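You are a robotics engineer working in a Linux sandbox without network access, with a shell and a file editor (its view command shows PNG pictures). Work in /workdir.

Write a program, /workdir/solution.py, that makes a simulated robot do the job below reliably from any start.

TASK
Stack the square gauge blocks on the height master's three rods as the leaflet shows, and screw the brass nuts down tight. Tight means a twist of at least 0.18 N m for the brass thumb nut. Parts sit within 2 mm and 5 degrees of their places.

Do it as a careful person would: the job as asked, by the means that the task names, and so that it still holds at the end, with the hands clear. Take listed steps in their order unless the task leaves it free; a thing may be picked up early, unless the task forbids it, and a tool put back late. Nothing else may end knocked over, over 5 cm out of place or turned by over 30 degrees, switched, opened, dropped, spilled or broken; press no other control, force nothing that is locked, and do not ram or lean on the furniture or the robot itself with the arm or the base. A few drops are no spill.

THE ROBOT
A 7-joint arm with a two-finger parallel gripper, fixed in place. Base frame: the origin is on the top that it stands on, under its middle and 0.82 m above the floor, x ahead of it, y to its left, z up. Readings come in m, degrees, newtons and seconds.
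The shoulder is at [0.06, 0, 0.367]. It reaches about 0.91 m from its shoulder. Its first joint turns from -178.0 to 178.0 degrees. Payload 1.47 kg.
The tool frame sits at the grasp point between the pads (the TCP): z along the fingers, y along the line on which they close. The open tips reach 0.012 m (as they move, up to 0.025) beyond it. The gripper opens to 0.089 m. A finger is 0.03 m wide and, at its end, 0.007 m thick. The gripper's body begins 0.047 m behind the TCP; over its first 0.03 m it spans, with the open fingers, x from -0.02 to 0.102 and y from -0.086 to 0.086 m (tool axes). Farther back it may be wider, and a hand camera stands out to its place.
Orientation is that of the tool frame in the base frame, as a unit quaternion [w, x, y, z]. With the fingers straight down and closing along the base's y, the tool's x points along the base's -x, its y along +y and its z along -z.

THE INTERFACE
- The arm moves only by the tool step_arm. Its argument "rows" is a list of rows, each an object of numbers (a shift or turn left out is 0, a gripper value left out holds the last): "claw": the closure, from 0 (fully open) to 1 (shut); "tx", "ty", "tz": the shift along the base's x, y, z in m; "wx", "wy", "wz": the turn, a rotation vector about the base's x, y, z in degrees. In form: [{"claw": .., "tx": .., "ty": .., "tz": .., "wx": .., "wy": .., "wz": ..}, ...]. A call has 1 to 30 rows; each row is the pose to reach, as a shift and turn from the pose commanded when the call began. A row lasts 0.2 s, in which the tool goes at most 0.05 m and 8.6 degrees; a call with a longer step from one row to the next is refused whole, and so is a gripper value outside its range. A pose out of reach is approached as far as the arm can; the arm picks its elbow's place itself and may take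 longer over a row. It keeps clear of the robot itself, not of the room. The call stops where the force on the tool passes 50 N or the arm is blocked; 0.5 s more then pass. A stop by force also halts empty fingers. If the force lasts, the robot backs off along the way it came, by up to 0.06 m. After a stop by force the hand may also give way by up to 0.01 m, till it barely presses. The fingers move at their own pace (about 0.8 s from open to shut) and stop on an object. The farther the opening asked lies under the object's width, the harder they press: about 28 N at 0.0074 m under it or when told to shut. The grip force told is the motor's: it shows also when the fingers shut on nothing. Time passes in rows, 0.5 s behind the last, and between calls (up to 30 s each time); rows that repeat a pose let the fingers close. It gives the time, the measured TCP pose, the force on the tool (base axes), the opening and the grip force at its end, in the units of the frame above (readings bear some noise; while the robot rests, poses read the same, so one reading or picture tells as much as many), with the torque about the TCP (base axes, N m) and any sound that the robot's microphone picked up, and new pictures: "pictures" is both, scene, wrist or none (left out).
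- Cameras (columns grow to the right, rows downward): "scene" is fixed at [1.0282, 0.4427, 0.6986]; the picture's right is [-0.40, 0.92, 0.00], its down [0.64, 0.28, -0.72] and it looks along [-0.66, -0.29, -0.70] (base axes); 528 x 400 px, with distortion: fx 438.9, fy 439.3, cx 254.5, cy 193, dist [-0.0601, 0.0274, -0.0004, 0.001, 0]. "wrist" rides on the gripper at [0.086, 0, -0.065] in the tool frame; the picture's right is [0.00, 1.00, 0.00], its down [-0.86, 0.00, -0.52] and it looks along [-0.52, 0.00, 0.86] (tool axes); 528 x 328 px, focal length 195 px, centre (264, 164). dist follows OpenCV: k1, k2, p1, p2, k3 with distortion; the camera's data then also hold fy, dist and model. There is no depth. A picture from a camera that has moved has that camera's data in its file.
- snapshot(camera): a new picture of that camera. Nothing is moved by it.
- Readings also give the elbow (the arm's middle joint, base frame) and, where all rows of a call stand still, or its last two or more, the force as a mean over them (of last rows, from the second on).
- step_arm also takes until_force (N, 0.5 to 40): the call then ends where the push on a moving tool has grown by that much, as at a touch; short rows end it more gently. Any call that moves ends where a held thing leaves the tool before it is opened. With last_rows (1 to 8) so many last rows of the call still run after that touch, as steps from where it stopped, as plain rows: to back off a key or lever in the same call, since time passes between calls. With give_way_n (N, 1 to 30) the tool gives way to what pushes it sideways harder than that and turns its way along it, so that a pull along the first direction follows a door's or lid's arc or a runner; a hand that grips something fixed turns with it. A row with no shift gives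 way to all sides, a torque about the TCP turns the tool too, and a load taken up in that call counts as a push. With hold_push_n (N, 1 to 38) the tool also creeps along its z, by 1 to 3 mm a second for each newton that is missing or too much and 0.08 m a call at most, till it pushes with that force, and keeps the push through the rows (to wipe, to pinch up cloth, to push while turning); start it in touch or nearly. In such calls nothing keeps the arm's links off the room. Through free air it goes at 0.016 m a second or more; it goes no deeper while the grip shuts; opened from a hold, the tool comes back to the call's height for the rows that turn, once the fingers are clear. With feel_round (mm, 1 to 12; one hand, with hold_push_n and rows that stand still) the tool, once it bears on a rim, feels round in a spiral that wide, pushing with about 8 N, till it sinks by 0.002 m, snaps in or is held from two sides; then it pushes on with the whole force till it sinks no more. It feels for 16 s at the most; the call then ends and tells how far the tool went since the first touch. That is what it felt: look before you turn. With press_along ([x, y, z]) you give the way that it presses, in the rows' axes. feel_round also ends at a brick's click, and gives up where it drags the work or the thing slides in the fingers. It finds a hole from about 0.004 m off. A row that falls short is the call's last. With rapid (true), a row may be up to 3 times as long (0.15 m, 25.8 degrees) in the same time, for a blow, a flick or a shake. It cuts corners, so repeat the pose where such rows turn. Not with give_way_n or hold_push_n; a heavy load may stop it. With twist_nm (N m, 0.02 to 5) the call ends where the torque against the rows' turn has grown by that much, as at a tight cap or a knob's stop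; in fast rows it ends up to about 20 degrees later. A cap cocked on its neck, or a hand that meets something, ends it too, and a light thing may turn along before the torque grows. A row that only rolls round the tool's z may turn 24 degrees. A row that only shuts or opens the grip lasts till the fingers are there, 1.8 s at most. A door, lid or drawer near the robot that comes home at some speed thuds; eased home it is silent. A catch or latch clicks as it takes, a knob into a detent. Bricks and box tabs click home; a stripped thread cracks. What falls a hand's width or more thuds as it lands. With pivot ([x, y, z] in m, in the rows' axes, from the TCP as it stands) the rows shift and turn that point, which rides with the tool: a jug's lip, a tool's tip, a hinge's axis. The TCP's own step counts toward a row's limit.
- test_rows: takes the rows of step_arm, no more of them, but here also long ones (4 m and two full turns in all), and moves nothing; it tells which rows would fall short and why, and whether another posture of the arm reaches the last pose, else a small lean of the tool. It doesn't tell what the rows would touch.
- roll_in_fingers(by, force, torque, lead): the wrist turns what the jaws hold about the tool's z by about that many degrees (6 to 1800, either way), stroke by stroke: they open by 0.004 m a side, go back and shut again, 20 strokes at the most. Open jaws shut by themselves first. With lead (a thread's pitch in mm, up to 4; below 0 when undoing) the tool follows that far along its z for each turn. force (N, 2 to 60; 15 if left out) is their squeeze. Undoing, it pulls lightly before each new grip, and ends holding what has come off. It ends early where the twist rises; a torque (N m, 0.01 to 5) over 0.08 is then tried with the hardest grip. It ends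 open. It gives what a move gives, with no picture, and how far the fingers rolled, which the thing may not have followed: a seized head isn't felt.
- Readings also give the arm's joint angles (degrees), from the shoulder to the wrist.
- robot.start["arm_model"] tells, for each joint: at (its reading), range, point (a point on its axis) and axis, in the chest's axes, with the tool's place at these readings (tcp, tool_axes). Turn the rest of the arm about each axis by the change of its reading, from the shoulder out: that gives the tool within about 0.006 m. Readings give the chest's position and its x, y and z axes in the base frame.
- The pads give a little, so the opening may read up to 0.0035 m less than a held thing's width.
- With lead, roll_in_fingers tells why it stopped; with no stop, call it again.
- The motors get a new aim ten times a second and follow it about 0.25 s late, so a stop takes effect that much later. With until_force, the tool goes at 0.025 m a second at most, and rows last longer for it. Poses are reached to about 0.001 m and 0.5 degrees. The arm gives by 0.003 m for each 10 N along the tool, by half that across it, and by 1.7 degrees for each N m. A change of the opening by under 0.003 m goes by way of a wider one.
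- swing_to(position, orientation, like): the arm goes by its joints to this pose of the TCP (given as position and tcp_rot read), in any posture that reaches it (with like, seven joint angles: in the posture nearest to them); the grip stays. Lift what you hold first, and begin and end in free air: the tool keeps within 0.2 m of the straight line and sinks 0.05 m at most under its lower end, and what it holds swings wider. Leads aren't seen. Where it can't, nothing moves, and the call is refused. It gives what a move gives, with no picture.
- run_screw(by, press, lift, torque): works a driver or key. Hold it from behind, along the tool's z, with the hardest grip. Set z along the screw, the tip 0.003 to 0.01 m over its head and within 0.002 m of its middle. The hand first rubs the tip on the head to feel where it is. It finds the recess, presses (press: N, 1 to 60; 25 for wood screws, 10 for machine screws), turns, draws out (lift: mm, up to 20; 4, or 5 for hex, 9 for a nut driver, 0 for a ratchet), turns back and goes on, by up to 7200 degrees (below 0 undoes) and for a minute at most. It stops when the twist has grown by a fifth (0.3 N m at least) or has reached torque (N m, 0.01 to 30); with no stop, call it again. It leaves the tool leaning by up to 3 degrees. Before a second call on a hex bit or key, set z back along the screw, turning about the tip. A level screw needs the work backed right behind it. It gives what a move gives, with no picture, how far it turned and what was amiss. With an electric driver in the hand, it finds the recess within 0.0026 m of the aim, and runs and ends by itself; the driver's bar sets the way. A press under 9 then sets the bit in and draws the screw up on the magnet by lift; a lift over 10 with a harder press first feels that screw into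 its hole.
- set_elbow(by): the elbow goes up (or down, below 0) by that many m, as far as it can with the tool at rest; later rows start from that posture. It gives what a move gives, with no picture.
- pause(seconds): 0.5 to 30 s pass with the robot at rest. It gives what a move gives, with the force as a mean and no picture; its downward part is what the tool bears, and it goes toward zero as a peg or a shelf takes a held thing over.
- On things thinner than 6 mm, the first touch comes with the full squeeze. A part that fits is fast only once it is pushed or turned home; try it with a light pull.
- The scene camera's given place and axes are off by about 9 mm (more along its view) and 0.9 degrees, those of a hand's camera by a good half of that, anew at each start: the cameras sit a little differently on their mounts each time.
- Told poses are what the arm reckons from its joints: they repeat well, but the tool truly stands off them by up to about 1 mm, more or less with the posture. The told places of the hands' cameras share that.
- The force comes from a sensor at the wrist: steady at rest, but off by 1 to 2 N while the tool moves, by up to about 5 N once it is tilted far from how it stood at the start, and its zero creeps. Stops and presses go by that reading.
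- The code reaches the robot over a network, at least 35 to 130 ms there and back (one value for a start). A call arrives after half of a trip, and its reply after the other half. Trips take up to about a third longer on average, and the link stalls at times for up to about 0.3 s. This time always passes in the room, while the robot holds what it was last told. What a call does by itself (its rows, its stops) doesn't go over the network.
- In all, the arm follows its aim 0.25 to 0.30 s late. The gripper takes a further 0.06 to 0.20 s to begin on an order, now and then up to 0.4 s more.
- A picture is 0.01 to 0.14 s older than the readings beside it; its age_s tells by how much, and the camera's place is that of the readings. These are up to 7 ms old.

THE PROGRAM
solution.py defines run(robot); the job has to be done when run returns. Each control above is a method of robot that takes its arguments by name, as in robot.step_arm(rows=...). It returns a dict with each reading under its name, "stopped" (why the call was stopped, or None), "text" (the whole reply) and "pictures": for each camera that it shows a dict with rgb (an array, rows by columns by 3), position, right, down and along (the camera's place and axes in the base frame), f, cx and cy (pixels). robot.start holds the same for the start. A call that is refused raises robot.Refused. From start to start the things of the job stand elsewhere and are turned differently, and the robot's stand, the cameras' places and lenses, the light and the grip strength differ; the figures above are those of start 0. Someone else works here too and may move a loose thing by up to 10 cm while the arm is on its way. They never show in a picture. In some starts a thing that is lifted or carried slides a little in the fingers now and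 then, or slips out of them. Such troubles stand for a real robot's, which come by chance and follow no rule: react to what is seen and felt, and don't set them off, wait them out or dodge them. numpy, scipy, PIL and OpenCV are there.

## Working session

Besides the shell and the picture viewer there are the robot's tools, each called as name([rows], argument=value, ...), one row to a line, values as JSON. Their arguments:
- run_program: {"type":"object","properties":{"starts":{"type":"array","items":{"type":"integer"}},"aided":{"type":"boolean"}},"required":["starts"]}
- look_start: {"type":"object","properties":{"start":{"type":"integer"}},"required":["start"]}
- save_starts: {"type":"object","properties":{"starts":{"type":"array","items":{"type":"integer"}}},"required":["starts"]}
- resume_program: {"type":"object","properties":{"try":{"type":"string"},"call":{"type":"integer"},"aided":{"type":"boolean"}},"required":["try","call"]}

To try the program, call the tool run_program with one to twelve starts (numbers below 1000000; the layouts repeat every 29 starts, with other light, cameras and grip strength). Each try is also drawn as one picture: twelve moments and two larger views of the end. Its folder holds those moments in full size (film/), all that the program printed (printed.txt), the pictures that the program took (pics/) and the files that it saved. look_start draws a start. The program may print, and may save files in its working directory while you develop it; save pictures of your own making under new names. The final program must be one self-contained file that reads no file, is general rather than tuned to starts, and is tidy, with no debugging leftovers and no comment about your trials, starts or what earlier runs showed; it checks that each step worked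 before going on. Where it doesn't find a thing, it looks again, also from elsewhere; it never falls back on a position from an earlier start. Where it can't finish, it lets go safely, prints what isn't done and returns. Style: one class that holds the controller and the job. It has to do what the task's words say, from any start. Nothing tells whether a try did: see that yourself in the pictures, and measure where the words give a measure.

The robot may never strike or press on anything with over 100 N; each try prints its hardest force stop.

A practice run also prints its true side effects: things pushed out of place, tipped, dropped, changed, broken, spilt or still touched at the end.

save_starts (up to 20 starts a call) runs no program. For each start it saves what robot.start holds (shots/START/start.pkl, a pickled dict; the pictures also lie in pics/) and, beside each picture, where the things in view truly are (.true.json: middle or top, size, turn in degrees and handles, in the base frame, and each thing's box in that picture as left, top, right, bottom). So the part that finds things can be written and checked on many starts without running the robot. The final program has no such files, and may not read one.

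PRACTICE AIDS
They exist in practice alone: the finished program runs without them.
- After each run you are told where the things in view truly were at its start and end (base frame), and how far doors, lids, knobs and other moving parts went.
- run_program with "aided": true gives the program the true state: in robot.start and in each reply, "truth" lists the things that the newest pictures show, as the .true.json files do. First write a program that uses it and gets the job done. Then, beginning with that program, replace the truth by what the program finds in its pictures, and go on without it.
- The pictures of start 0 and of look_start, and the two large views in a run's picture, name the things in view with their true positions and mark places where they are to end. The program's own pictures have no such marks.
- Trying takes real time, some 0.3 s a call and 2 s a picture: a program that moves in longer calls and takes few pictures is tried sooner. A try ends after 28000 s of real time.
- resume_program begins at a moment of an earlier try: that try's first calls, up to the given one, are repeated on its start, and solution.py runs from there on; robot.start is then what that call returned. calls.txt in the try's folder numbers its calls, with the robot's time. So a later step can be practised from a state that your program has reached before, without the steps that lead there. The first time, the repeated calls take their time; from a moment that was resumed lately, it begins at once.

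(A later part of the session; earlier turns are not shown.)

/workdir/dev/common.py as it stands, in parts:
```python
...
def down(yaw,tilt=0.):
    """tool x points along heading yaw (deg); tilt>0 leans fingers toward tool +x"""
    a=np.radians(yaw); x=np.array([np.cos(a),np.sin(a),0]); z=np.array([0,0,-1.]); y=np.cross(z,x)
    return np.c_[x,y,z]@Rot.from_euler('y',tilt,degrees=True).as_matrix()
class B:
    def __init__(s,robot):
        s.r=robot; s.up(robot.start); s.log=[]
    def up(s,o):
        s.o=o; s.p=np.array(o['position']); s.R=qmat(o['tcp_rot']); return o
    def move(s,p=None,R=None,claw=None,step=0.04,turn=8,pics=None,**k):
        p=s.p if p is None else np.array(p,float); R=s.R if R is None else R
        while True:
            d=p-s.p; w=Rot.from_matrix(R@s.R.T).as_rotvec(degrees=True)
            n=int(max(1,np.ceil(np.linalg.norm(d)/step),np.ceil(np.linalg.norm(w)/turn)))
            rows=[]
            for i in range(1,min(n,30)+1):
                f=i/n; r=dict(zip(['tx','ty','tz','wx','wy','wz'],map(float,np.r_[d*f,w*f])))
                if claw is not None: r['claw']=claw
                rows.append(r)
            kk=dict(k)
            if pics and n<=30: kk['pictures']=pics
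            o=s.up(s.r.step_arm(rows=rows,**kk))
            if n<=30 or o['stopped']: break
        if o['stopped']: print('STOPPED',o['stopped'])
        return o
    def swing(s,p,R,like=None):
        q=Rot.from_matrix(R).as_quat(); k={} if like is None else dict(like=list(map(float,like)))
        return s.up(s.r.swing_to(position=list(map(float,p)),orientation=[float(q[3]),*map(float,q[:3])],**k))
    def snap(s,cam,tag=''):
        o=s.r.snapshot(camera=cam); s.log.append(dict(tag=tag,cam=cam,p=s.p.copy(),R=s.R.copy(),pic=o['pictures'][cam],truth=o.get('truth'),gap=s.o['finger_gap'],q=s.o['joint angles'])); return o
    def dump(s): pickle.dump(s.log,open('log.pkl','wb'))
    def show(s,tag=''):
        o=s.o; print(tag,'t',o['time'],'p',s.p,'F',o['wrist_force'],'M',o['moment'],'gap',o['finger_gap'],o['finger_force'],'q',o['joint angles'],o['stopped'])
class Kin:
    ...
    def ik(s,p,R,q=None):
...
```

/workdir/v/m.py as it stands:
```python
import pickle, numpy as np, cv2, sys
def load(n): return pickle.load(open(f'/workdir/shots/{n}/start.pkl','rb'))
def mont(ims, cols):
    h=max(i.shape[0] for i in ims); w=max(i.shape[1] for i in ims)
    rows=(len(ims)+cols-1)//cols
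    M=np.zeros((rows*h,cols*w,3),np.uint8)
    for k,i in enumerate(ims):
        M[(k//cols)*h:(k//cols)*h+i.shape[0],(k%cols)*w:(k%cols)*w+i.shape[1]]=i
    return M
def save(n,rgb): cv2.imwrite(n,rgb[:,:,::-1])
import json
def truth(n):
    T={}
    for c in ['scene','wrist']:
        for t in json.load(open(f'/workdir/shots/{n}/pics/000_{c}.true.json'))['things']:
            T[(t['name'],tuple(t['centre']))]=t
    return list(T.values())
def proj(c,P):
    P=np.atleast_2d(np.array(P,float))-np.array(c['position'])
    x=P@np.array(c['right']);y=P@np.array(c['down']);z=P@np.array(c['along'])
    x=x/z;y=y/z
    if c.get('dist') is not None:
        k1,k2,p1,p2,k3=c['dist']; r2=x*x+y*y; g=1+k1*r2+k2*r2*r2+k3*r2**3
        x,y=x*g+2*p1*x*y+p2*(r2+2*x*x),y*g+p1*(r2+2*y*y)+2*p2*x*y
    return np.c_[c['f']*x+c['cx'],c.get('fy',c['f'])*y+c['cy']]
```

```bash
cd /workdir/runs; sed -n '88,117p' 007_start3/calls.txt | tr '\n' ';'; cd ../v; python3 -c "
from m import *
L=pickle.load(open(f'../runs/007_start3/log.pkl','rb'))
W=[l for l in L if l['cam']=='wrist']; print([l['tag'] for l in W])
save('a.png',mont([cv2.resize(l['pic']['rgb'][40:300,134:394],None,fx=1.5,fy=1.5,interpolation=cv2.INTER_CUBIC) for l in W],5))
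"
```

```text
88 87.3 s swing_to;89 88.6 s step_arm;90 89.4 s step_arm;91 89.6 s snapshot;92 90.7 s step_arm;93 92.3 s step_arm;94 93.5 s step_arm;95 94.7 s step_arm;96 94.8 s snapshot;97 94.9 s snapshot;98 97.5 s swing_to;99 98.7 s step_arm;100 98.8 s snapshot;101 100.0 s step_arm;102 101.0 s step_arm;103 102.5 s step_arm;104 102.5 s snapshot;105 103.9 s step_arm;106 104.0 s snapshot;107 104.1 s snapshot;108 105.2 s step_arm;109 107.4 s swing_to;110 113.1 s swing_to;111 114.3 s step_arm;112 115.2 s step_arm;113 115.3 s snapshot;114 116.6 s step_arm;115 117.6 s step_arm;116 117.6 s snapshot;117 117.7 s snapshot;['pre', 'grip', 'steel', 'steel', 'over', 'steel', 'pre', 'grip', 'ceramic', 'over', 'ceramic', 'pre', 'grip', 'carbide', 'over', 'carbide', 'pre', 'grip', 'nut', 'over', 'nut']
```

View /workdir/v/a.png

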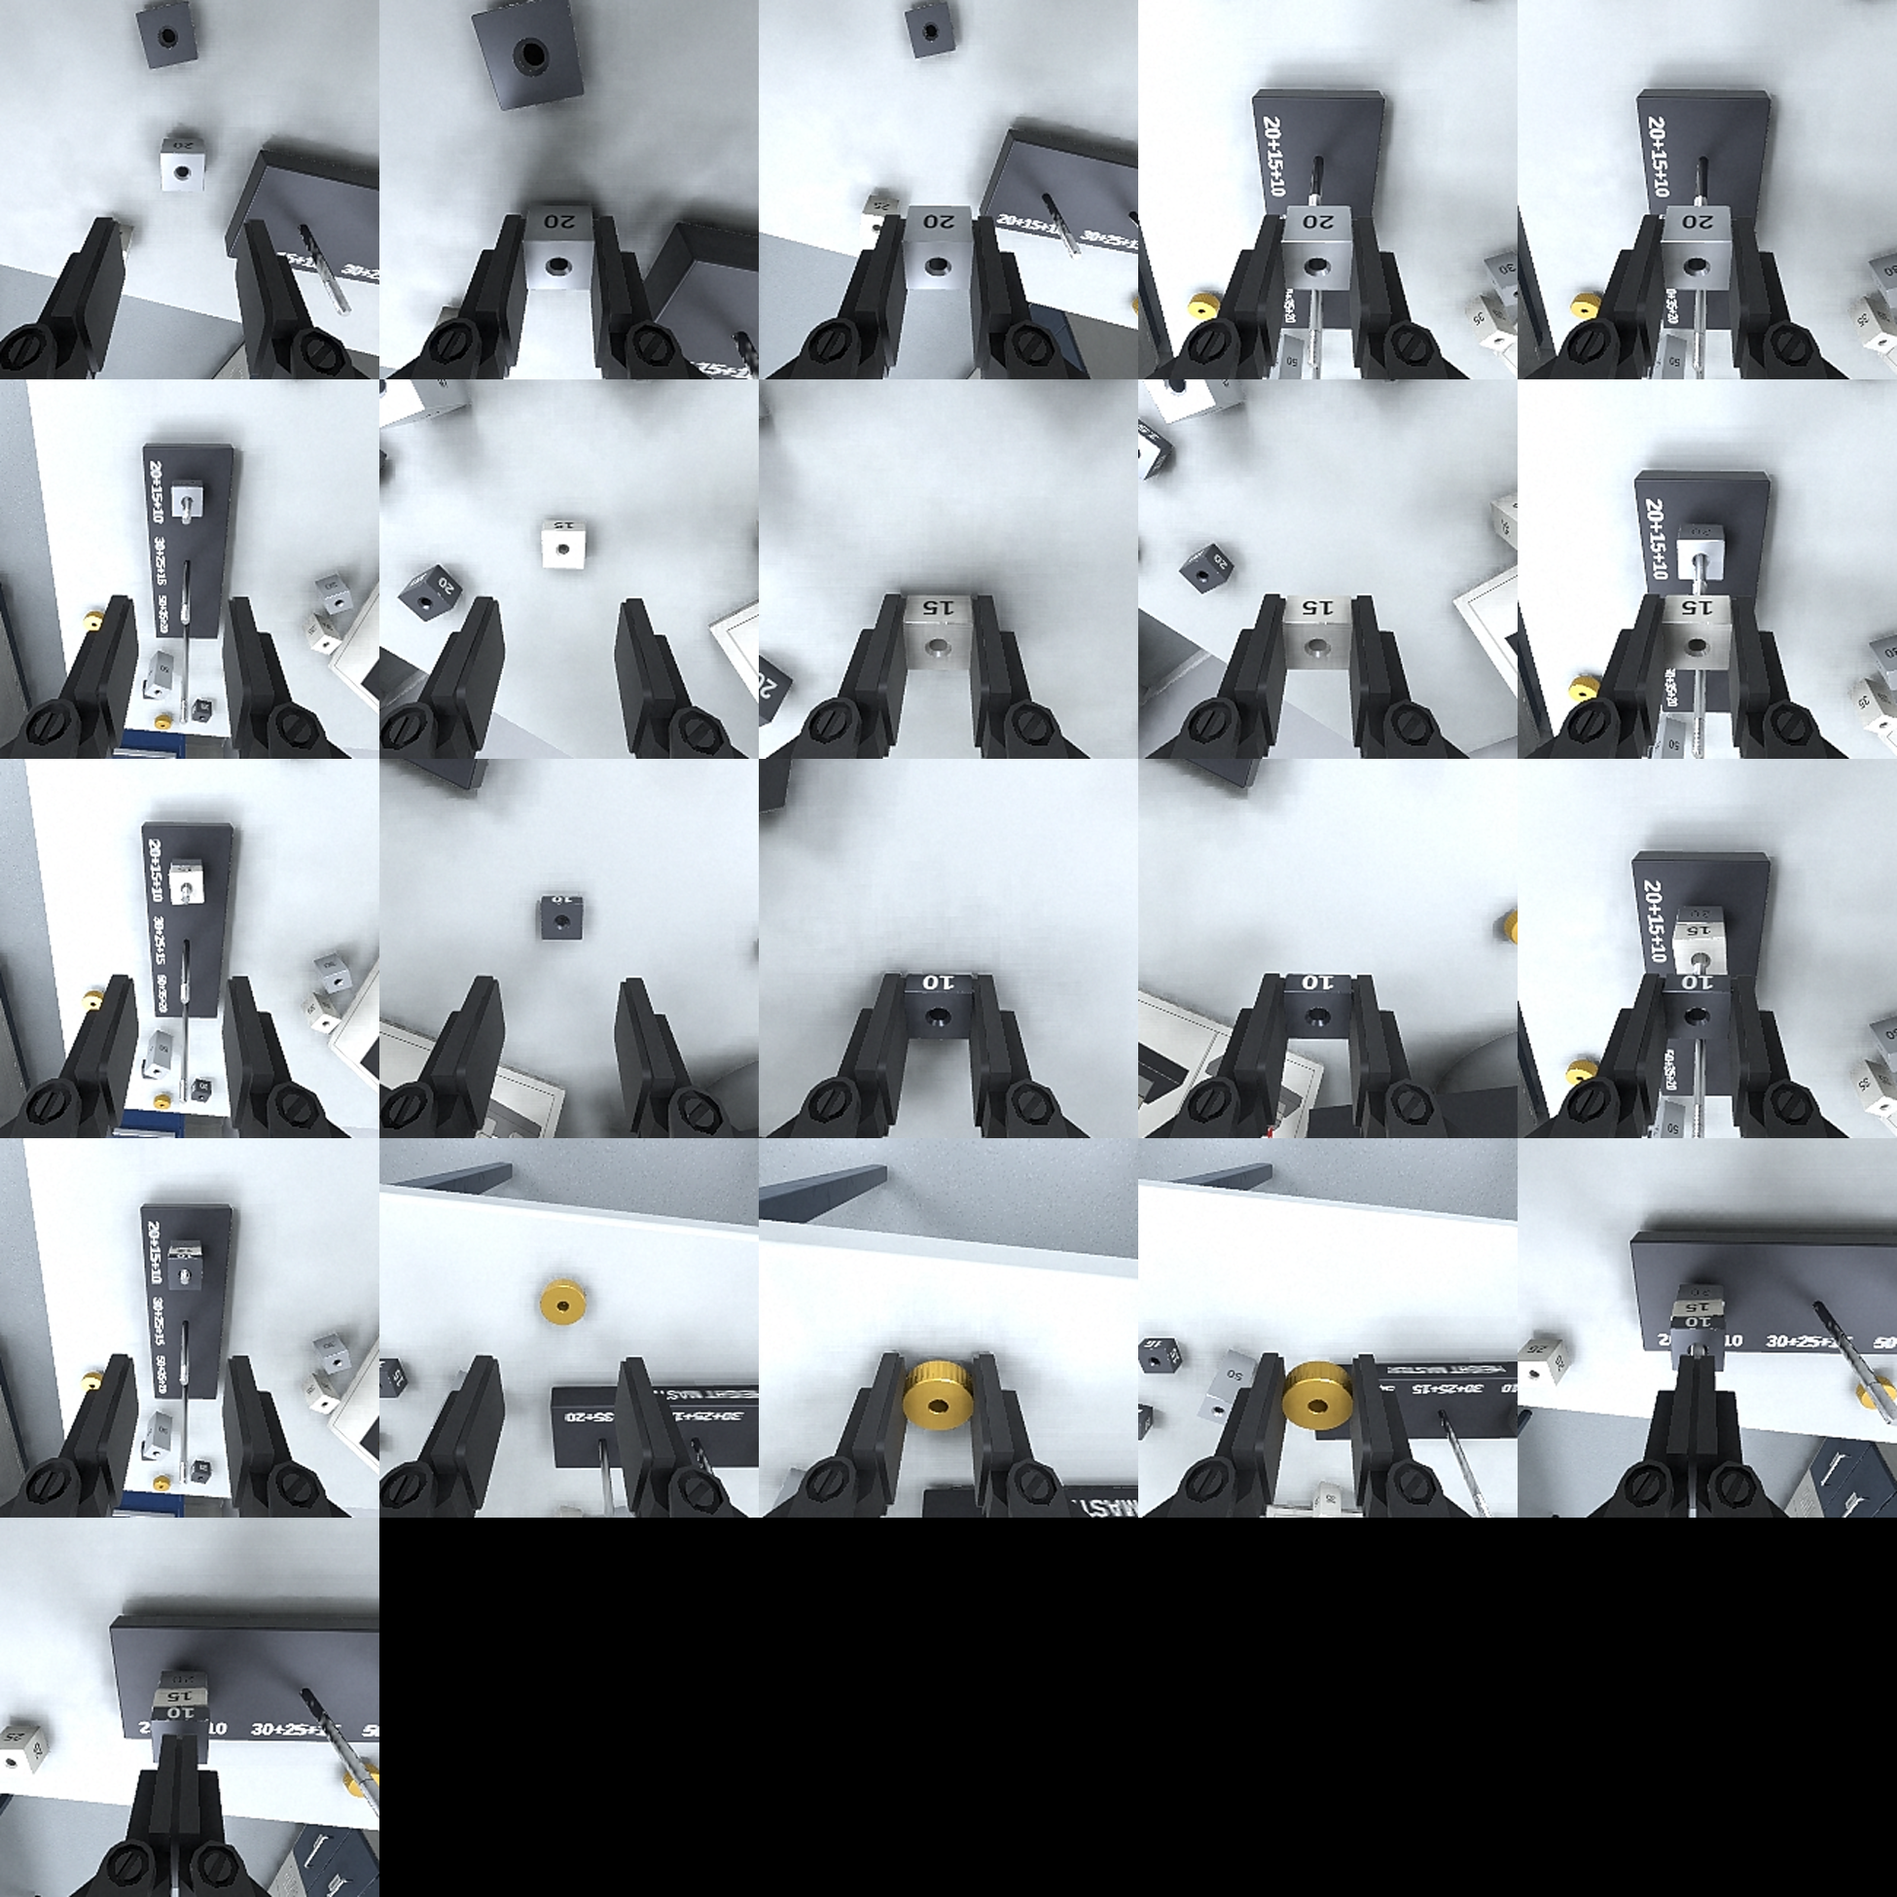

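```bash
cd /workdir/dev; cat > e4.py <<'E'
def cl(g): return float(1-g/0.0888)
def run(robot):
    print(robot.start.keys())
    b=B(robot); k=Kin(pickle.load(open('/workdir/shots/3/start.pkl','rb'))); t0=time.time()
    bc=np.array([0.43895,0.26178,0]); by=52.41; u=np.array([np.cos(np.radians(by)),np.sin(np.radians(by)),0]); v=np.cross([0,0,1],u)
    rod=bc-0.068*u
    def tr():
        o=b.snap('wrist');
        print('   truth',[(t['name'][-13:],t['centre'],t['yaw'],t['tilt']) for t in o['truth'] if np.linalg.norm(np.array(t['centre'][:2])-rod[:2])<.02 or 'master' in t['name']])
    c=np.array([0.547,0.263,0.2]); R=down(-40); tip=0.003
    b.move(claw=cl(0.044))
    b.swing(c,R,k.ik(c,R)); c[2]=tip+0.025+0.01; b.move(c,R); c[2]=tip+0.025; b.move(c,R,until_force=5); b.show('down')
    b.move(claw=1); b.show('grip'); c[2]=0.2; b.move(c)
    R=down(by+90); c=rod+[0,0,0.2]; b.swing(c,R,k.ik(c,R)); b.show('swung')
    z0=0.08+tip+0.025
    p=rod+[0,0,z0+0.004]; b.move(p,R); b.move(p,R); tr()
    o=b.move(p-[0,0,0.02],until_force=5); b.show('in'); print('dz',b.p[2]-z0); tr()
    print('real',time.time()-t0)
    o=b.up(robot.roll_in_fingers(by=360,force=15,torque=0.25,lead=1.0)); print(o['text']); print('real',time.time()-t0); tr()
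    o=b.up(robot.roll_in_fingers(by=720,force=15,torque=0.25,lead=1.0)); print(o['text']); print('real',time.time()-t0); tr()
    b.dump(); print('real',time.time()-t0)
E
cat common.py e4.py > ../solution.py
```

```text
(no output)
```

resume_program(try="runs/007_start3", call=109, aided=true)

```text
start 3: the program ran to its end; ended at 195 s after 16 calls; force stops 0; side effects: none; picture: runs/008_start3/film.png
truly, at the start (base frame, m): master base middle [0.439, 0.261, 0.07], turned 52.0 degrees; square steel block middle [0.335, 0.156, 0.01], turned 155.0 degrees; square ceramic block middle [0.503, 0.449, 0.008], turned 3.0 degrees; square carbide block middle [0.271, 0.177, 0.005], turned -13.0 degrees; square steel block middle [0.341, 0.39, 0.015], turned -101.0 degrees; square ceramic block middle [0.372, 0.083, 0.013], turned -37.0 degrees; square carbide block middle [0.616, 0.408, 0.008], turned 52.0 degrees; square steel block middle [0.568, 0.372, 0.025], turned -68.0 degrees; square ceramic block middle [0.376, 0.434, 0.018], turned 28.0 degrees; square carbide block middle [0.587, 0.49, 0.01], turned 34.0 degrees; brass thumb nut middle [0.225, 0.042, 0.007], turned -163.0 degrees; brass thumb nut middle [0.656, 0.481, 0.007], turned -22.0 degrees; brass thumb nut middle [0.582, 0.269, 0.007], turned -62.0 degrees; leaflet middle [0.178, 0.431, 0.133], turned 45.0 degrees
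truly, at the end (base frame, m): master base middle [0.439, 0.261, 0.07], turned 52.0 degrees; square steel block middle [0.398, 0.207, 0.033], turned -128.0 degrees; square ceramic block middle [0.397, 0.207, 0.051], turned -33.0 degrees; square carbide block middle [0.397, 0.207, 0.063], turned -128.0 degrees; square steel block middle [0.341, 0.39, 0.015], turned -101.0 degrees; square ceramic block middle [0.372, 0.083, 0.013], turned -37.0 degrees; square carbide block middle [0.616, 0.408, 0.008], turned 52.0 degrees; square steel block middle [0.568, 0.372, 0.025], turned -68.0 degrees; square ceramic block middle [0.376, 0.434, 0.018], turned 28.0 degrees; square carbide block middle [0.587, 0.49, 0.01], turned 34.0 degrees; brass thumb nut middle [0.225, 0.042, 0.007], turned -163.0 degrees; brass thumb nut middle [0.656, 0.481, 0.007], turned -22.0 degrees; brass thumb nut middle [0.397, 0.207, 0.079], turned 103.0 degrees; leaflet middle [0.178, 0.431, 0.133], turned 45.0 degrees
ase', [0.439, 0.261, 0.07], 52.0, 0), ('e steel block', [0.398, 0.207, 0.033], -128.0, 0), ('ceramic block', [0.397, 0.207, 0.051], -33.0, 0), ('carbide block', [0.397, 0.207, 0.063], -128.0, 0), ('ass thumb nut', [0.398, 0.207, 0.092], 101.0, 1)]
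STOPPED stopped in row 1: the force on the tool changed by as much as was asked; the commanded pose now lies on the row's line, as far along as the tool got
in t 124.5 p [0.3968 0.2083 0.107 ] F [-1.7, 0.8, -0.2] M [-0.05, 0.08, 0.0] gap 0.0259 28.0 q [30.5, 13.0, 1.1, 144.5, -0.5, 22.3, -110.4] stopped in row 1: the force on the tool changed by as much as was asked; the commanded pose now lies on the row's line, as far along as the tool got
dz -0.0010000000000000148
   truth [('master base', [0.439, 0.261, 0.07], 52.0, 0), ('e steel block', [0.398, 0.207, 0.033], -128.0, 0), ('ceramic block', [0.397, 0.207, 0.051], -33.0, 0), ('carbide block', [0.397, 0.207, 0.063], -128.0, 0), ('ass thumb nut', [0.398, 0.207, 0.086], 102.0, 0)]
real 26.430124282836914
time: 144.1
position: [0.3969, 0.2073, 0.1054]
tcp_rot: [-0.002, 0.946, -0.324, 0.0]
wrist_force: [0.1, 0.2, -0.1]
mean force: [0.07, 0.35, -0.07]
moment: [-0.04, 0.02, 0.0]
finger_gap: 0.0389
finger_force: 0.0
joint angles: [52.7, 14.2, -19.3, 144.4, 12.7, 22.5, 60.0]
elbow: [0.1471, 0.0852, 0.6389]
chest position: [-0.0001, 0.0001, 0.3671]
chest axes: [[1.0, 0.0, 0.0], [0.0, 1.0, 0.0], [0.0, 0.0, 1.0]]
fingers rolled: 360.0
strokes: 3
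real 62.84345746040344
   truth [('master base', [0.439, 0.261, 0.07], 52.0, 0), ('e steel block', [0.398, 0.207, 0.033], -128.0, 0), ('ceramic block', [0.397, 0.207, 0.051], -33.0, 0), ('carbide block', [0.397, 0.207, 0.063], -128.0, 0), ('ass thumb nut', [0.397, 0.207, 0.081], 103.0, 0)]
time: 194.7
position: [0.3964, 0.2076, 0.1042]
tcp_rot: [-0.006, 0.944, -0.331, 0.0]
wrist_force: [0.1, 0.2, 0.0]
mean force: [0.22, 0.23, 0.11]
moment: [-0.03, 0.02, -0.01]
finger_gap: 0.0389
finger_force: 0.0
joint angles: [51.0, 14.1, -17.7, 144.8, 12.6, 21.6, 60.9]
elbow: [0.1482, 0.0831, 0.639]
chest position: [-0.0001, 0.0001, 0.3671]
chest axes: [[1.0, 0.0, 0.0], [0.0, 1.0, 0.0], [0.0, 0.0, 1.0]]
fingers rolled: 720.0
strokes: 6
real 145.09395027160645
   truth [('master base', [0.439, 0.261, 0.07], 52.0, 0), ('e steel block', [0.398, 0.207, 0.033], -128.0, 0), ('ceramic block', [0.397, 0.207, 0.051], -33.0, 0), ('carbide block', [0.397, 0.207, 0.063], -128.0, 0), ('ass thumb nut', [0.397, 0.207, 0.079], 103.0, 0)]
real 146.23992037773132
```

```bash
cd /workdir/runs; cat $(ls -d */ | tail -1)printed.txt | cut -c1-460
```

```text
dict_keys(['stopped', 'text', 'time', 'position', 'tcp_rot', 'wrist_force', 'moment', 'finger_gap', 'finger_force', 'joint angles', 'elbow', 'chest position', 'chest axes', 'heard', 'truth', 'pictures', 'arm_model'])
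down t 113.7 p [0.5473 0.2628 0.0284] F [0.1, 0.0, 0.0] M [-0.01, 0.0, 0.0] gap 0.0444 0.0 q [28.3, 44.9, 0.1, 106.3, -0.2, 28.7, 68.5] None
grip t 115.0 p [0.547  0.2625 0.0283] F [0.2, -0.3, 0.2] M [0.04, 0.05, 0.0] gap 0.0259 28.5 q [28.1, 45.0, 0.2, 105.9, -0.1, 29.4, 68.3] None
swung t 121.1 p [0.3976 0.2083 0.1996] F [-0.1, 0.1, -0.7] M [-0.03, -0.01, 0.0] gap 0.0259 27.9 q [26.5, -1.9, 5.1, 142.4, 0.5, 39.5, -111.3] None
   truth [('master base', [0.439, 0.261, 0.07], 52.0, 0), ('e steel block', [0.398, 0.207, 0.033], -128.0, 0), ('ceramic block', [0.397, 0.207, 0.051], -33.0, 0), ('carbide block', [0.397, 0.207, 0.063], -128.0, 0), ('ass thumb nut', [0.398, 0.207, 0.092], 101.0, 1)]
STOPPED stopped in row 1: the force on the tool changed by as much as was asked; the commanded pose now lies on the row's line, as far along as the tool got
in t 124.5 p [0.3968 0.2083 0.107 ] F [-1.7, 0.8, -0.2] M [-0.05, 0.08, 0.0] gap 0.0259 28.0 q [30.5, 13.0, 1.1, 144.5, -0.5, 22.3, -110.4] stopped in row 1: the force on the tool changed by as much as was asked; the commanded pose now lies on the row's line, as far along as the tool got
dz -0.0010000000000000148
   truth [('master base', [0.439, 0.261, 0.07], 52.0, 0), ('e steel block', [0.398, 0.207, 0.033], -128.0, 0), ('ceramic block', [0.397, 0.207, 0.051], -33.0, 0), ('carbide block', [0.397, 0.207, 0.063], -128.0, 0), ('ass thumb nut', [0.398, 0.207, 0.086], 102.0, 0)]
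real 26.430124282836914
time: 144.1
position: [0.3969, 0.2073, 0.1054]
tcp_rot: [-0.002, 0.946, -0.324, 0.0]
wrist_force: [0.1, 0.2, -0.1]
mean force: [0.07, 0.35, -0.07]
moment: [-0.04, 0.02, 0.0]
finger_gap: 0.0389
finger_force: 0.0
joint angles: [52.7, 14.2, -19.3, 144.4, 12.7, 22.5, 60.0]
elbow: [0.1471, 0.0852, 0.6389]
chest position: [-0.0001, 0.0001, 0.3671]
chest axes: [[1.0, 0.0, 0.0], [0.0, 1.0, 0.0], [0.0, 0.0, 1.0]]
fingers rolled: 360.0
strokes: 3
real 62.84345746040344
   truth [('master base', [0.439, 0.261, 0.07], 52.0, 0), ('e steel block', [0.398, 0.207, 0.033], -128.0, 0), ('ceramic block', [0.397, 0.207, 0.051], -33.0, 0), ('carbide block', [0.397, 0.207, 0.063], -128.0, 0), ('ass thumb nut', [0.397, 0.207, 0.081], 103.0, 0)]
time: 194.7
position: [0.3964, 0.2076, 0.1042]
tcp_rot: [-0.006, 0.944, -0.331, 0.0]
wrist_force: [0.1, 0.2, 0.0]
mean force: [0.22, 0.23, 0.11]
moment: [-0.03, 0.02, -0.01]
finger_gap: 0.0389
finger_force: 0.0
joint angles: [51.0, 14.1, -17.7, 144.8, 12.6, 21.6, 60.9]
elbow: [0.1482, 0.0831, 0.639]
chest position: [-0.0001, 0.0001, 0.3671]
chest axes: [[1.0, 0.0, 0.0], [0.0, 1.0, 0.0], [0.0, 0.0, 1.0]]
fingers rolled: 720.0
strokes: 6
real 145.09395027160645
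   truth [('master base', [0.439, 0.261, 0.07], 52.0, 0), ('e steel block', [0.398, 0.207, 0.033], -128.0, 0), ('ceramic block', [0.397, 0.207, 0.051], -33.0, 0), ('carbide block', [0.397, 0.207, 0.063], -128.0, 0), ('ass thumb nut', [0.397, 0.207, 0.079], 103.0, 0)]
real 146.23992037773132
```

```bash
cd /workdir/dev; tail -8 ../runs/008_start3/calls.txt; cat > e5.py <<'E'
def cl(g): return float(1-g/0.0888)
def run(robot):
    s0=dict(robot.start); print(s0.keys())
    b=B.__new__(B); b.r=robot; b.log=[]; b.up(robot.pause(seconds=0.5)); t0=time.time()
    k=Kin(pickle.load(open('/workdir/shots/3/start.pkl','rb')))
    bc=np.array([0.43895,0.26178,0]); by=52.41; u=np.array([np.cos(np.radians(by)),np.sin(np.radians(by)),0]); v=np.cross([0,0,1],u)
    rod=bc-0.068*u
    def tr():
        o=b.snap('wrist');
        print('   truth',[(t['name'][-13:],t['centre'],t['yaw'],t['tilt']) for t in o['truth'] if np.linalg.norm(np.array(t['centre'][:2])-rod[:2])<.02 or 'master' in t['name']])
    def roll(a,dz=0,step=24,**kw):
        n=int(np.ceil(abs(a)/step)); o=b.up(robot.step_arm(rows=[dict(wz=-a*(i+1)/n,tz=dz*(i+1)/n) for i in range(n)],**kw)); b.show(f'roll {a}'); print('     real',time.time()-t0); return o
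    b.move([*rod[:2],0.101]); roll(-200)
    for i in range(7):
        b.move(claw=1); b.show('grip'); R0=b.R
        o=roll(270,-0.00075,twist_nm=0.12)
        if o['stopped']:
            print(o['text']); tr()
            o=roll(30,0,step=3,twist_nm=0.25); print(o['text']); tr()
            b.up(robot.pause(seconds=0.5)); b.show('pause')
            b.move(claw=cl(0.036)); b.show('open'); tr()
            o=b.up(robot.roll_in_fingers(by=120,force=15,torque=0.25,lead=1.0)); print(o['text']); print('real',time.time()-t0); tr()
            break
        b.move(claw=cl(0.036)); roll(-270); tr()
    b.dump(); print('real',time.time()-t0)
E
cat common.py e5.py > ../solution.py
```

```text
118 123.2 s step_arm
119 123.3 s snapshot
120 124.5 s step_arm
121 124.6 s snapshot
122 144.1 s roll_in_fingers
123 144.2 s snapshot
124 194.7 s roll_in_fingers
125 194.8 s snapshot
```

resume_program(try="runs/008_start3", call=124, aided=true)

```text
start 3: the program ran to its end; ended at 172 s after 28 calls; force stops 1, the hardest at 50 N; side effects: none; picture: runs/009_start3/film.png
truly, at the start (base frame, m): master base middle [0.439, 0.261, 0.07], turned 52.0 degrees; square steel block middle [0.335, 0.156, 0.01], turned 155.0 degrees; square ceramic block middle [0.503, 0.449, 0.008], turned 3.0 degrees; square carbide block middle [0.271, 0.177, 0.005], turned -13.0 degrees; square steel block middle [0.341, 0.39, 0.015], turned -101.0 degrees; square ceramic block middle [0.372, 0.083, 0.013], turned -37.0 degrees; square carbide block middle [0.616, 0.408, 0.008], turned 52.0 degrees; square steel block middle [0.568, 0.372, 0.025], turned -68.0 degrees; square ceramic block middle [0.376, 0.434, 0.018], turned 28.0 degrees; square carbide block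 middle [0.587, 0.49, 0.01], turned 34.0 degrees; brass thumb nut middle [0.225, 0.042, 0.007], turned -163.0 degrees; brass thumb nut middle [0.656, 0.481, 0.007], turned -22.0 degrees; brass thumb nut middle [0.582, 0.269, 0.007], turned -62.0 degrees; leaflet middle [0.178, 0.431, 0.133], turned 45.0 degrees
truly, at the end (base frame, m): master base middle [0.439, 0.261, 0.07], turned 52.0 degrees; square steel block middle [0.398, 0.207, 0.033], turned -128.0 degrees; square ceramic block middle [0.397, 0.207, 0.051], turned -33.0 degrees; square carbide block middle [0.397, 0.207, 0.063], turned -128.0 degrees; square steel block middle [0.341, 0.39, 0.015], turned -101.0 degrees; square ceramic block middle [0.372, 0.083, 0.013], turned -37.0 degrees; square carbide block middle [0.616, 0.408, 0.008], turned 52.0 degrees; square steel block middle [0.568, 0.372, 0.025], turned -68.0 degrees; square ceramic block middle [0.376, 0.434, 0.018], turned 28.0 degrees; square carbide block middle [0.587, 0.49, 0.01], turned 34.0 degrees; brass thumb nut middle [0.225, 0.042, 0.007], turned -163.0 degrees; brass thumb nut middle [0.656, 0.481, 0.007], turned -22.0 degrees; brass thumb nut middle [0.397, 0.207, 0.08], turned 77.0 degrees; leaflet middle [0.178, 0.431, 0.133], turned 45.0 degrees
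ock', [0.398, 0.207, 0.033], -128.0, 0), ('ceramic block', [0.397, 0.207, 0.051], -33.0, 0), ('carbide block', [0.397, 0.207, 0.063], -128.0, 0), ('ass thumb nut', [0.397, 0.207, 0.08], 78.0, 0)]
roll 30 t 166.8 p [0.4019 0.212  0.1109] F [0.8, 0.2, -0.4] M [-0.03, 0.1, 0.01] gap 0.0 22.9 q [-7.1, 16.8, 36.0, 142.3, -22.5, 25.8, -114.8] None
     real 62.541253089904785
time: 166.8
position: [0.4019, 0.212, 0.1109]
tcp_rot: [-0.002, 0.148, 0.989, 0.001]
wrist_force: [0.8, 0.2, -0.4]
moment: [-0.03, 0.1, 0.01]
finger_gap: 0.0
finger_force: 22.9
joint angles: [-7.1, 16.8, 36.0, 142.3, -22.5, 25.8, -114.8]
elbow: [0.1882, 0.0152, 0.6351]
joints allow a turn about the tool's z of: [350.0, -90.0]
chest position: [-0.0001, 0.0001, 0.3671]
chest axes: [[1.0, 0.0, 0.0], [0.0, 1.0, 0.0], [0.0, 0.0, 1.0]]
stops so far: 1, the hardest at 50 N
   truth [('master base', [0.439, 0.261, 0.07], 52.0, 0), ('e steel block', [0.398, 0.207, 0.033], -128.0, 0), ('ceramic block', [0.397, 0.207, 0.051], -33.0, 0), ('carbide block', [0.397, 0.207, 0.063], -128.0, 0), ('ass thumb nut', [0.397, 0.207, 0.08], 78.0, 0)]
pause t 168.0 p [0.4019 0.212  0.1109] F [0.2, 0.2, -0.4] M [-0.03, 0.04, 0.01] gap 0.0 22.7 q [-7.2, 16.8, 36.0, 142.3, -22.5, 25.8, -114.9] None
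open t 169.4 p [0.4019 0.212  0.1108] F [0.0, 0.0, -0.1] M [-0.01, 0.0, 0.01] gap 0.036 0.0 q [-7.1, 16.8, 36.0, 142.3, -22.6, 25.8, -114.9] None
   truth [('master base', [0.439, 0.261, 0.07], 52.0, 0), ('e steel block', [0.398, 0.207, 0.033], -128.0, 0), ('ceramic block', [0.397, 0.207, 0.051], -33.0, 0), ('carbide block', [0.397, 0.207, 0.063], -128.0, 0), ('ass thumb nut', [0.397, 0.207, 0.08], 75.0, 0)]
time: 171.9
position: [0.4013, 0.2117, 0.1119]
tcp_rot: [-0.002, 0.148, 0.989, 0.001]
wrist_force: [0.1, 0.4, -0.1]
mean force: [0.21, 0.26, 0.05]
moment: [-0.06, 0.01, 0.01]
finger_gap: 0.0
finger_force: 23.0
joint angles: [-7.3, 16.6, 36.2, 142.5, -22.3, 25.8, -115.0]
elbow: [0.187, 0.015, 0.636]
chest position: [-0.0001, 0.0001, 0.3671]
chest axes: [[1.0, 0.0, 0.0], [0.0, 1.0, 0.0], [0.0, 0.0, 1.0]]
stops so far: 1, the hardest at 50 N
fingers rolled: 0.0
strokes: 0
stopped: the jaws are shut, and hold nothing
real 68.58456659317017
   truth [('master base', [0.439, 0.261, 0.07], 52.0, 0), ('e steel block', [0.398, 0.207, 0.033], -128.0, 0), ('ceramic block', [0.397, 0.207, 0.051], -33.0, 0), ('carbide block', [0.397, 0.207, 0.063], -128.0, 0), ('ass thumb nut', [0.397, 0.207, 0.08], 77.0, 0)]
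real 69.29996609687805
```

```bash
cd /workdir/runs; cat $(ls -d */ | tail -1)printed.txt | cut -c1-330
```

```text
dict_keys(['stopped', 'text', 'time', 'position', 'tcp_rot', 'wrist_force', 'mean force', 'moment', 'finger_gap', 'finger_force', 'joint angles', 'elbow', 'chest position', 'chest axes', 'fingers rolled', 'strokes', 'truth', 'pictures', 'arm_model'])
roll -200 t 133.3 p [0.3994 0.2118 0.1124] F [-0.2, -0.4, 1.0] M [-0.05, 0.05, 0.01] gap 0.0 21.8 q [-14.7, 18.3, 43.3, 142.2, -28.6, 27.4, -176.6] stopped in row 5: the force on the tool passed its limit at 50 N (the readings are from after the stop); the commanded pose is now the measured one
     real 7.376664400100708
grip t 134.1 p [0.3995 0.212  0.1124] F [-0.1, -0.5, 0.2] M [-0.01, -0.01, 0.01] gap 0.0 22.0 q [-14.6, 18.3, 43.3, 142.2, -28.7, 27.3, -176.5] None
roll 270 t 137.2 p [0.3993 0.2116 0.1119] F [-0.5, -1.6, 4.5] M [0.0, 0.02, 0.02] gap 0.0 22.5 q [33.1, 12.7, -1.0, 143.6, 0.2, 23.8, 72.5] None
     real 15.435476064682007
roll -270 t 142.1 p [0.3996 0.2126 0.111 ] F [-0.1, -0.1, -0.1] M [0.0, -0.01, 0.0] gap 0.036 0.2 q [-18.2, 20.0, 46.6, 141.8, -32.9, 28.0, -173.7] None
     real 21.294198989868164
   truth [('master base', [0.439, 0.261, 0.07], 52.0, 0), ('e steel block', [0.398, 0.207, 0.033], -128.0, 0), ('ceramic block', [0.397, 0.207, 0.051], -33.0, 0), ('carbide block', [0.397, 0.207, 0.063], -128.0, 0), ('ass thumb nut', [0.397, 0.207, 0.081], 68.0, 0)]
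grip t 143.8 p [0.399  0.2126 0.1119] F [-1.5, 0.8, 3.9] M [0.01, 0.14, 0.02] gap 0.0 22.6 q [-18.5, 19.7, 46.9, 142.0, -32.3, 28.1, -174.0] None
roll 270 t 146.8 p [0.4    0.2119 0.1114] F [1.1, -2.0, 4.0] M [-0.05, 0.01, 0.02] gap 0.0 23.1 q [30.6, 12.7, 1.3, 143.9, -1.2, 23.0, 73.4] None
     real 32.79863905906677
roll -270 t 151.7 p [0.3997 0.2119 0.1097] F [0.7, 0.1, -0.2] M [-0.02, 0.1, 0.0] gap 0.036 0.0 q [-18.6, 20.3, 46.8, 141.8, -33.6, 28.2, -172.9] None
     real 39.024251222610474
   truth [('master base', [0.439, 0.261, 0.07], 52.0, 0), ('e steel block', [0.398, 0.207, 0.033], -128.0, 0), ('ceramic block', [0.397, 0.207, 0.051], -33.0, 0), ('carbide block', [0.397, 0.207, 0.063], -128.0, 0), ('ass thumb nut', [0.397, 0.207, 0.08], -82.0, 0)]
grip t 153.2 p [0.3989 0.2132 0.1115] F [-2.3, 0.8, 4.5] M [0.0, 0.11, 0.0] gap 0.0 21.7 q [-19.0, 20.2, 47.4, 141.8, -32.8, 28.4, -173.6] None
roll 270 t 156.7 p [0.4007 0.2111 0.1112] F [1.8, -3.0, 5.0] M [-0.1, 0.0, 0.03] gap 0.0 22.5 q [30.6, 12.8, 1.1, 143.8, -1.0, 23.0, 73.5] None
     real 49.248297929763794
roll -270 t 161.4 p [0.3997 0.2127 0.1093] F [0.0, 0.1, -0.1] M [-0.01, 0.0, 0.01] gap 0.036 0.1 q [-18.8, 20.9, 47.1, 141.4, -34.0, 28.6, -172.6] None
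     real 54.39830279350281
   truth [('master base', [0.439, 0.261, 0.07], 52.0, 0), ('e steel block', [0.398, 0.207, 0.033], -128.0, 0), ('ceramic block', [0.397, 0.207, 0.051], -33.0, 0), ('carbide block', [0.397, 0.207, 0.063], -128.0, 0), ('ass thumb nut', [0.397, 0.207, 0.08], 111.0, 0)]
grip t 162.9 p [0.3992 0.2131 0.1111] F [-2.2, 1.0, 5.9] M [0.0, 0.09, 0.0] gap 0.0 21.9 q [-19.3, 20.5, 47.7, 141.6, -33.3, 28.7, -173.2] None
roll 270 t 164.1 p [0.4014 0.2121 0.1109] F [-0.6, 0.3, 0.9] M [-0.04, -0.02, 0.01] gap 0.0 23.0 q [-12.8, 18.2, 41.3, 142.1, -27.2, 26.7, -141.5] stopped in row 4: the held thing left the tool; the commanded pose is now the measured one
     real 58.629555463790894
time: 164.1
position: [0.4014, 0.2121, 0.1109]
tcp_rot: [-0.001, -0.114, 0.993, 0.001]
wrist_force: [-0.6, 0.3, 0.9]
moment: [-0.04, -0.02, 0.01]
finger_gap: 0.0
finger_force: 23.0
joint angles: [-12.8, 18.2, 41.3, 142.1, -27.2, 26.7, -141.5]
elbow: [0.194, 0.005, 0.6332]
joints allow a turn about the tool's z of: [360.0, -60.0]
chest position: [-0.0001, 0.0001, 0.3671]
chest axes: [[1.0, 0.0, 0.0], [0.0, 1.0, 0.0], [0.0, 0.0, 1.0]]
stops so far: 1, the hardest at 50 N
stopped in row 4: the held thing left the tool; the commanded pose is now the measured one
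   truth [('master base', [0.439, 0.261, 0.07], 52.0, 0), ('e steel block', [0.398, 0.207, 0.033], -128.0, 0), ('ceramic block', [0.397, 0.207, 0.051], -33.0, 0), ('carbide block', [0.397, 0.207, 0.063], -128.0, 0), ('ass thumb nut', [0.397, 0.207, 0.08], 78.0, 0)]
roll 30 t 166.8 p [0.4019 0.212  0.1109] F [0.8, 0.2, -0.4] M [-0.03, 0.1, 0.01] gap 0.0 22.9 q [-7.1, 16.8, 36.0, 142.3, -22.5, 25.8, -114.8] None
     real 62.541253089904785
time: 166.8
position: [0.4019, 0.212, 0.1109]
tcp_rot: [-0.002, 0.148, 0.989, 0.001]
wrist_force: [0.8, 0.2, -0.4]
moment: [-0.03, 0.1, 0.01]
finger_gap: 0.0
finger_force: 22.9
joint angles: [-7.1, 16.8, 36.0, 142.3, -22.5, 25.8, -114.8]
elbow: [0.1882, 0.0152, 0.6351]
joints allow a turn about the tool's z of: [350.0, -90.0]
chest position: [-0.0001, 0.0001, 0.3671]
chest axes: [[1.0, 0.0, 0.0], [0.0, 1.0, 0.0], [0.0, 0.0, 1.0]]
stops so far: 1, the hardest at 50 N
   truth [('master base', [0.439, 0.261, 0.07], 52.0, 0), ('e steel block', [0.398, 0.207, 0.033], -128.0, 0), ('ceramic block', [0.397, 0.207, 0.051], -33.0, 0), ('carbide block', [0.397, 0.207, 0.063], -128.0, 0), ('ass thumb nut', [0.397, 0.207, 0.08], 78.0, 0)]
pause t 168.0 p [0.4019 0.212  0.1109] F [0.2, 0.2, -0.4] M [-0.03, 0.04, 0.01] gap 0.0 22.7 q [-7.2, 16.8, 36.0, 142.3, -22.5, 25.8, -114.9] None
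open t 169.4 p [0.4019 0.212  0.1108] F [0.0, 0.0, -0.1] M [-0.01, 0.0, 0.01] gap 0.036 0.0 q [-7.1, 16.8, 36.0, 142.3, -22.6, 25.8, -114.9] None
   truth [('master base', [0.439, 0.261, 0.07], 52.0, 0), ('e steel block', [0.398, 0.207, 0.033], -128.0, 0), ('ceramic block', [0.397, 0.207, 0.051], -33.0, 0), ('carbide block', [0.397, 0.207, 0.063], -128.0, 0), ('ass thumb nut', [0.397, 0.207, 0.08], 75.0, 0)]
time: 171.9
position: [0.4013, 0.2117, 0.1119]
tcp_rot: [-0.002, 0.148, 0.989, 0.001]
wrist_force: [0.1, 0.4, -0.1]
mean force: [0.21, 0.26, 0.05]
moment: [-0.06, 0.01, 0.01]
finger_gap: 0.0
finger_force: 23.0
joint angles: [-7.3, 16.6, 36.2, 142.5, -22.3, 25.8, -115.0]
elbow: [0.187, 0.015, 0.636]
chest position: [-0.0001, 0.0001, 0.3671]
chest axes: [[1.0, 0.0, 0.0], [0.0, 1.0, 0.0], [0.0, 0.0, 1.0]]
stops so far: 1, the hardest at 50 N
fingers rolled: 0.0
strokes: 0
stopped: the jaws are shut, and hold nothing
real 68.58456659317017
   truth [('master base', [0.439, 0.261, 0.07], 52.0, 0), ('e steel block', [0.398, 0.207, 0.033], -128.0, 0), ('ceramic block', [0.397, 0.207, 0.051], -33.0, 0), ('carbide block', [0.397, 0.207, 0.063], -128.0, 0), ('ass thumb nut', [0.397, 0.207, 0.08], 77.0, 0)]
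real 69.29996609687805
```

```bash
cd /workdir/dev; sed -n '116,130p' ../runs/009_start3/calls.txt | tr '\n' ';'; python3 - <<'E'
s=open('common.py').read()
s=s.replace("s.r=robot; s.up(robot.start); s.log=[]","s.r=robot; s.up(robot.start); s.log=[]; s.claw=None")
s=s.replace("        p=s.p if p is None else np.array(p,float); R=s.R if R is None else R\n","        p=s.p if p is None else np.array(p,float); R=s.R if R is None else R\n        claw=s.claw=s.claw if claw is None else claw\n")
open('common.py','w').write(s)
s=open('e5.py').read()
s=s.replace("b=B.__new__(B); b.r=robot; b.log=[]; b.up(robot.pause(seconds=0.5));","b=B(robot); b.show('begin');")
s=s.replace("dict(wz=-a*(i+1)/n,","dict(claw=b.claw,wz=-a*(i+1)/n,")
s=s.replace("b.move([*rod[:2],0.101]); roll(-200)","tr(); b.move([0.397,0.2074,0.104],claw=cl(0.036)); roll(-120-b.o['joint angles'][6])")
s=s.replace("range(7)","range(10)")
s=s.replace("b.move(claw=cl(0.036)); roll(-270); tr()","b.move(claw=cl(0.036)); b.show('open'); roll(-270); tr()")
open('e5.py','w').write(s)
E
cat common.py e5.py > ../solution.py
```

```text
116 121.9 s swing_to;117 123.2 s step_arm;118 124.0 s step_arm;119 124.1 s snapshot;120 125.2 s step_arm;121 125.2 s snapshot;122 127.4 s roll_in_fingers;123 127.5 s snapshot;124 129.6 s roll_in_fingers;125 130.7 s pause;126 131.5 s step_arm;127 133.3 s step_arm;128 134.1 s step_arm;129 137.2 s step_arm;130 139.0 s step_arm;
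```

resume_program(try="runs/008_start3", call=124, aided=true)

```text
start 3: the program ran to its end; ended at 224 s after 53 calls; force stops 0; side effects: hm nut2 is still touched; picture: runs/010_start3/film.png
truly, at the start (base frame, m): master base middle [0.439, 0.261, 0.07], turned 52.0 degrees; square steel block middle [0.335, 0.156, 0.01], turned 155.0 degrees; square ceramic block middle [0.503, 0.449, 0.008], turned 3.0 degrees; square carbide block middle [0.271, 0.177, 0.005], turned -13.0 degrees; square steel block middle [0.341, 0.39, 0.015], turned -101.0 degrees; square ceramic block middle [0.372, 0.083, 0.013], turned -37.0 degrees; square carbide block middle [0.616, 0.408, 0.008], turned 52.0 degrees; square steel block middle [0.568, 0.372, 0.025], turned -68.0 degrees; square ceramic block middle [0.376, 0.434, 0.018], turned 28.0 degrees; square carbide block middle [0.587, 0.49, 0.01], turned 34.0 degrees; brass thumb nut middle [0.225, 0.042, 0.007], turned -163.0 degrees; brass thumb nut middle [0.656, 0.481, 0.007], turned -22.0 degrees; brass thumb nut middle [0.582, 0.269, 0.007], turned -62.0 degrees; leaflet middle [0.178, 0.431, 0.133], turned 45.0 degrees
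truly, at the end (base frame, m): master base middle [0.439, 0.261, 0.07], turned 52.0 degrees; square steel block middle [0.398, 0.207, 0.033], turned -128.0 degrees; square ceramic block middle [0.397, 0.207, 0.051], turned -33.0 degrees; square carbide block middle [0.398, 0.207, 0.063], turned -128.0 degrees; square steel block middle [0.341, 0.39, 0.015], turned -101.0 degrees; square ceramic block middle [0.372, 0.083, 0.013], turned -37.0 degrees; square carbide block middle [0.616, 0.408, 0.008], turned 52.0 degrees; square steel block middle [0.568, 0.372, 0.025], turned -68.0 degrees; square ceramic block middle [0.376, 0.434, 0.018], turned 28.0 degrees; square carbide block middle [0.587, 0.49, 0.01], turned 34.0 degrees; brass thumb nut middle [0.225, 0.042, 0.007], turned -163.0 degrees; brass thumb nut middle [0.656, 0.481, 0.007], turned -22.0 degrees; brass thumb nut middle [0.397, 0.207, 0.078], turned -81.0 degrees; leaflet middle [0.178, 0.431, 0.133], turned 45.0 degrees
    real 116.73713326454163
open t 202.6 p [0.3975 0.2075 0.1035] F [0.5, 0.2, 0.0] M [-0.03, 0.07, 0.0] gap 0.036 0.1 q [70.3, 18.0, -35.8, 142.3, 26.4, 26.4, 129.6] None
roll -270 t 205.7 p [0.3997 0.2121 0.1046] F [-3.5, -3.2, 0.3] M [-0.15, 0.1, -0.02] gap 0.0367 2.2 q [18.8, 14.3, 11.9, 143.9, -6.3, 21.8, -115.9] None
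     real 123.10950207710266
   truth [('master base', [0.439, 0.261, 0.07], 52.0, 0), ('e steel block', [0.398, 0.207, 0.033], -128.0, 0), ('ceramic block', [0.397, 0.207, 0.051], -33.0, 0), ('carbide block', [0.398, 0.207, 0.063], -128.0, 0), ('ass thumb nut', [0.397, 0.207, 0.079], -171.0, 0)]
grip t 207.0 p [0.3973 0.2072 0.1033] F [-7.9, -9.5, 3.0] M [-0.35, 0.12, -0.01] gap 0.0257 27.9 q [18.9, 14.1, 11.5, 144.3, -6.8, 22.2, -115.4] None
roll 270 t 210.2 p [0.3975 0.2074 0.1025] F [-6.4, -7.8, 0.3] M [-0.21, 0.2, 0.04] gap 0.0257 27.6 q [70.0, 18.3, -35.5, 141.9, 25.9, 26.8, 130.3] None
     real 135.76634669303894
open t 211.8 p [0.3975 0.2074 0.1025] F [0.2, 0.6, -0.1] M [-0.09, 0.03, 0.01] gap 0.036 0.0 q [69.9, 18.3, -35.4, 142.0, 25.9, 26.8, 130.1] None
roll -270 t 214.8 p [0.3999 0.2119 0.104 ] F [-3.0, -2.3, 0.2] M [-0.15, 0.08, -0.03] gap 0.0367 1.7 q [18.2, 14.4, 12.4, 144.0, -6.8, 21.5, -115.5] None
     real 142.11314487457275
   truth [('master base', [0.439, 0.261, 0.07], 52.0, 0), ('e steel block', [0.398, 0.207, 0.033], -128.0, 0), ('ceramic block', [0.397, 0.207, 0.051], -33.0, 0), ('carbide block', [0.398, 0.207, 0.063], -128.0, 0), ('ass thumb nut', [0.397, 0.207, 0.078], 54.0, 0)]
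grip t 216.1 p [0.3973 0.2075 0.1031] F [-6.5, -11.3, 2.6] M [-0.26, 0.1, 0.01] gap 0.0257 28.0 q [18.5, 14.2, 11.9, 144.3, -7.6, 22.0, -114.9] None
roll 270 t 219.2 p [0.3977 0.2076 0.1017] F [-6.2, -8.2, 0.4] M [-0.32, 0.14, 0.03] gap 0.0259 28.1 q [69.6, 18.4, -35.1, 142.0, 26.4, 26.6, 129.8] None
     real 152.62767910957336
open t 220.9 p [0.3978 0.2075 0.1017] F [0.4, 0.4, 0.2] M [-0.06, 0.06, 0.0] gap 0.036 0.0 q [69.6, 18.4, -35.1, 142.0, 26.4, 26.6, 129.8] None
roll -270 t 223.9 p [0.3996 0.2121 0.1032] F [-2.7, -3.3, 0.6] M [-0.14, 0.07, -0.01] gap 0.0367 1.8 q [18.2, 14.5, 12.4, 144.0, -7.5, 21.3, -115.0] None
     real 158.21609497070312
   truth [('master base', [0.439, 0.261, 0.07], 52.0, 0), ('e steel block', [0.398, 0.207, 0.033], -128.0, 0), ('ceramic block', [0.397, 0.207, 0.051], -33.0, 0), ('carbide block', [0.398, 0.207, 0.063], -128.0, 0), ('ass thumb nut', [0.397, 0.207, 0.078], -81.0, 0)]
real 159.12420201301575
```

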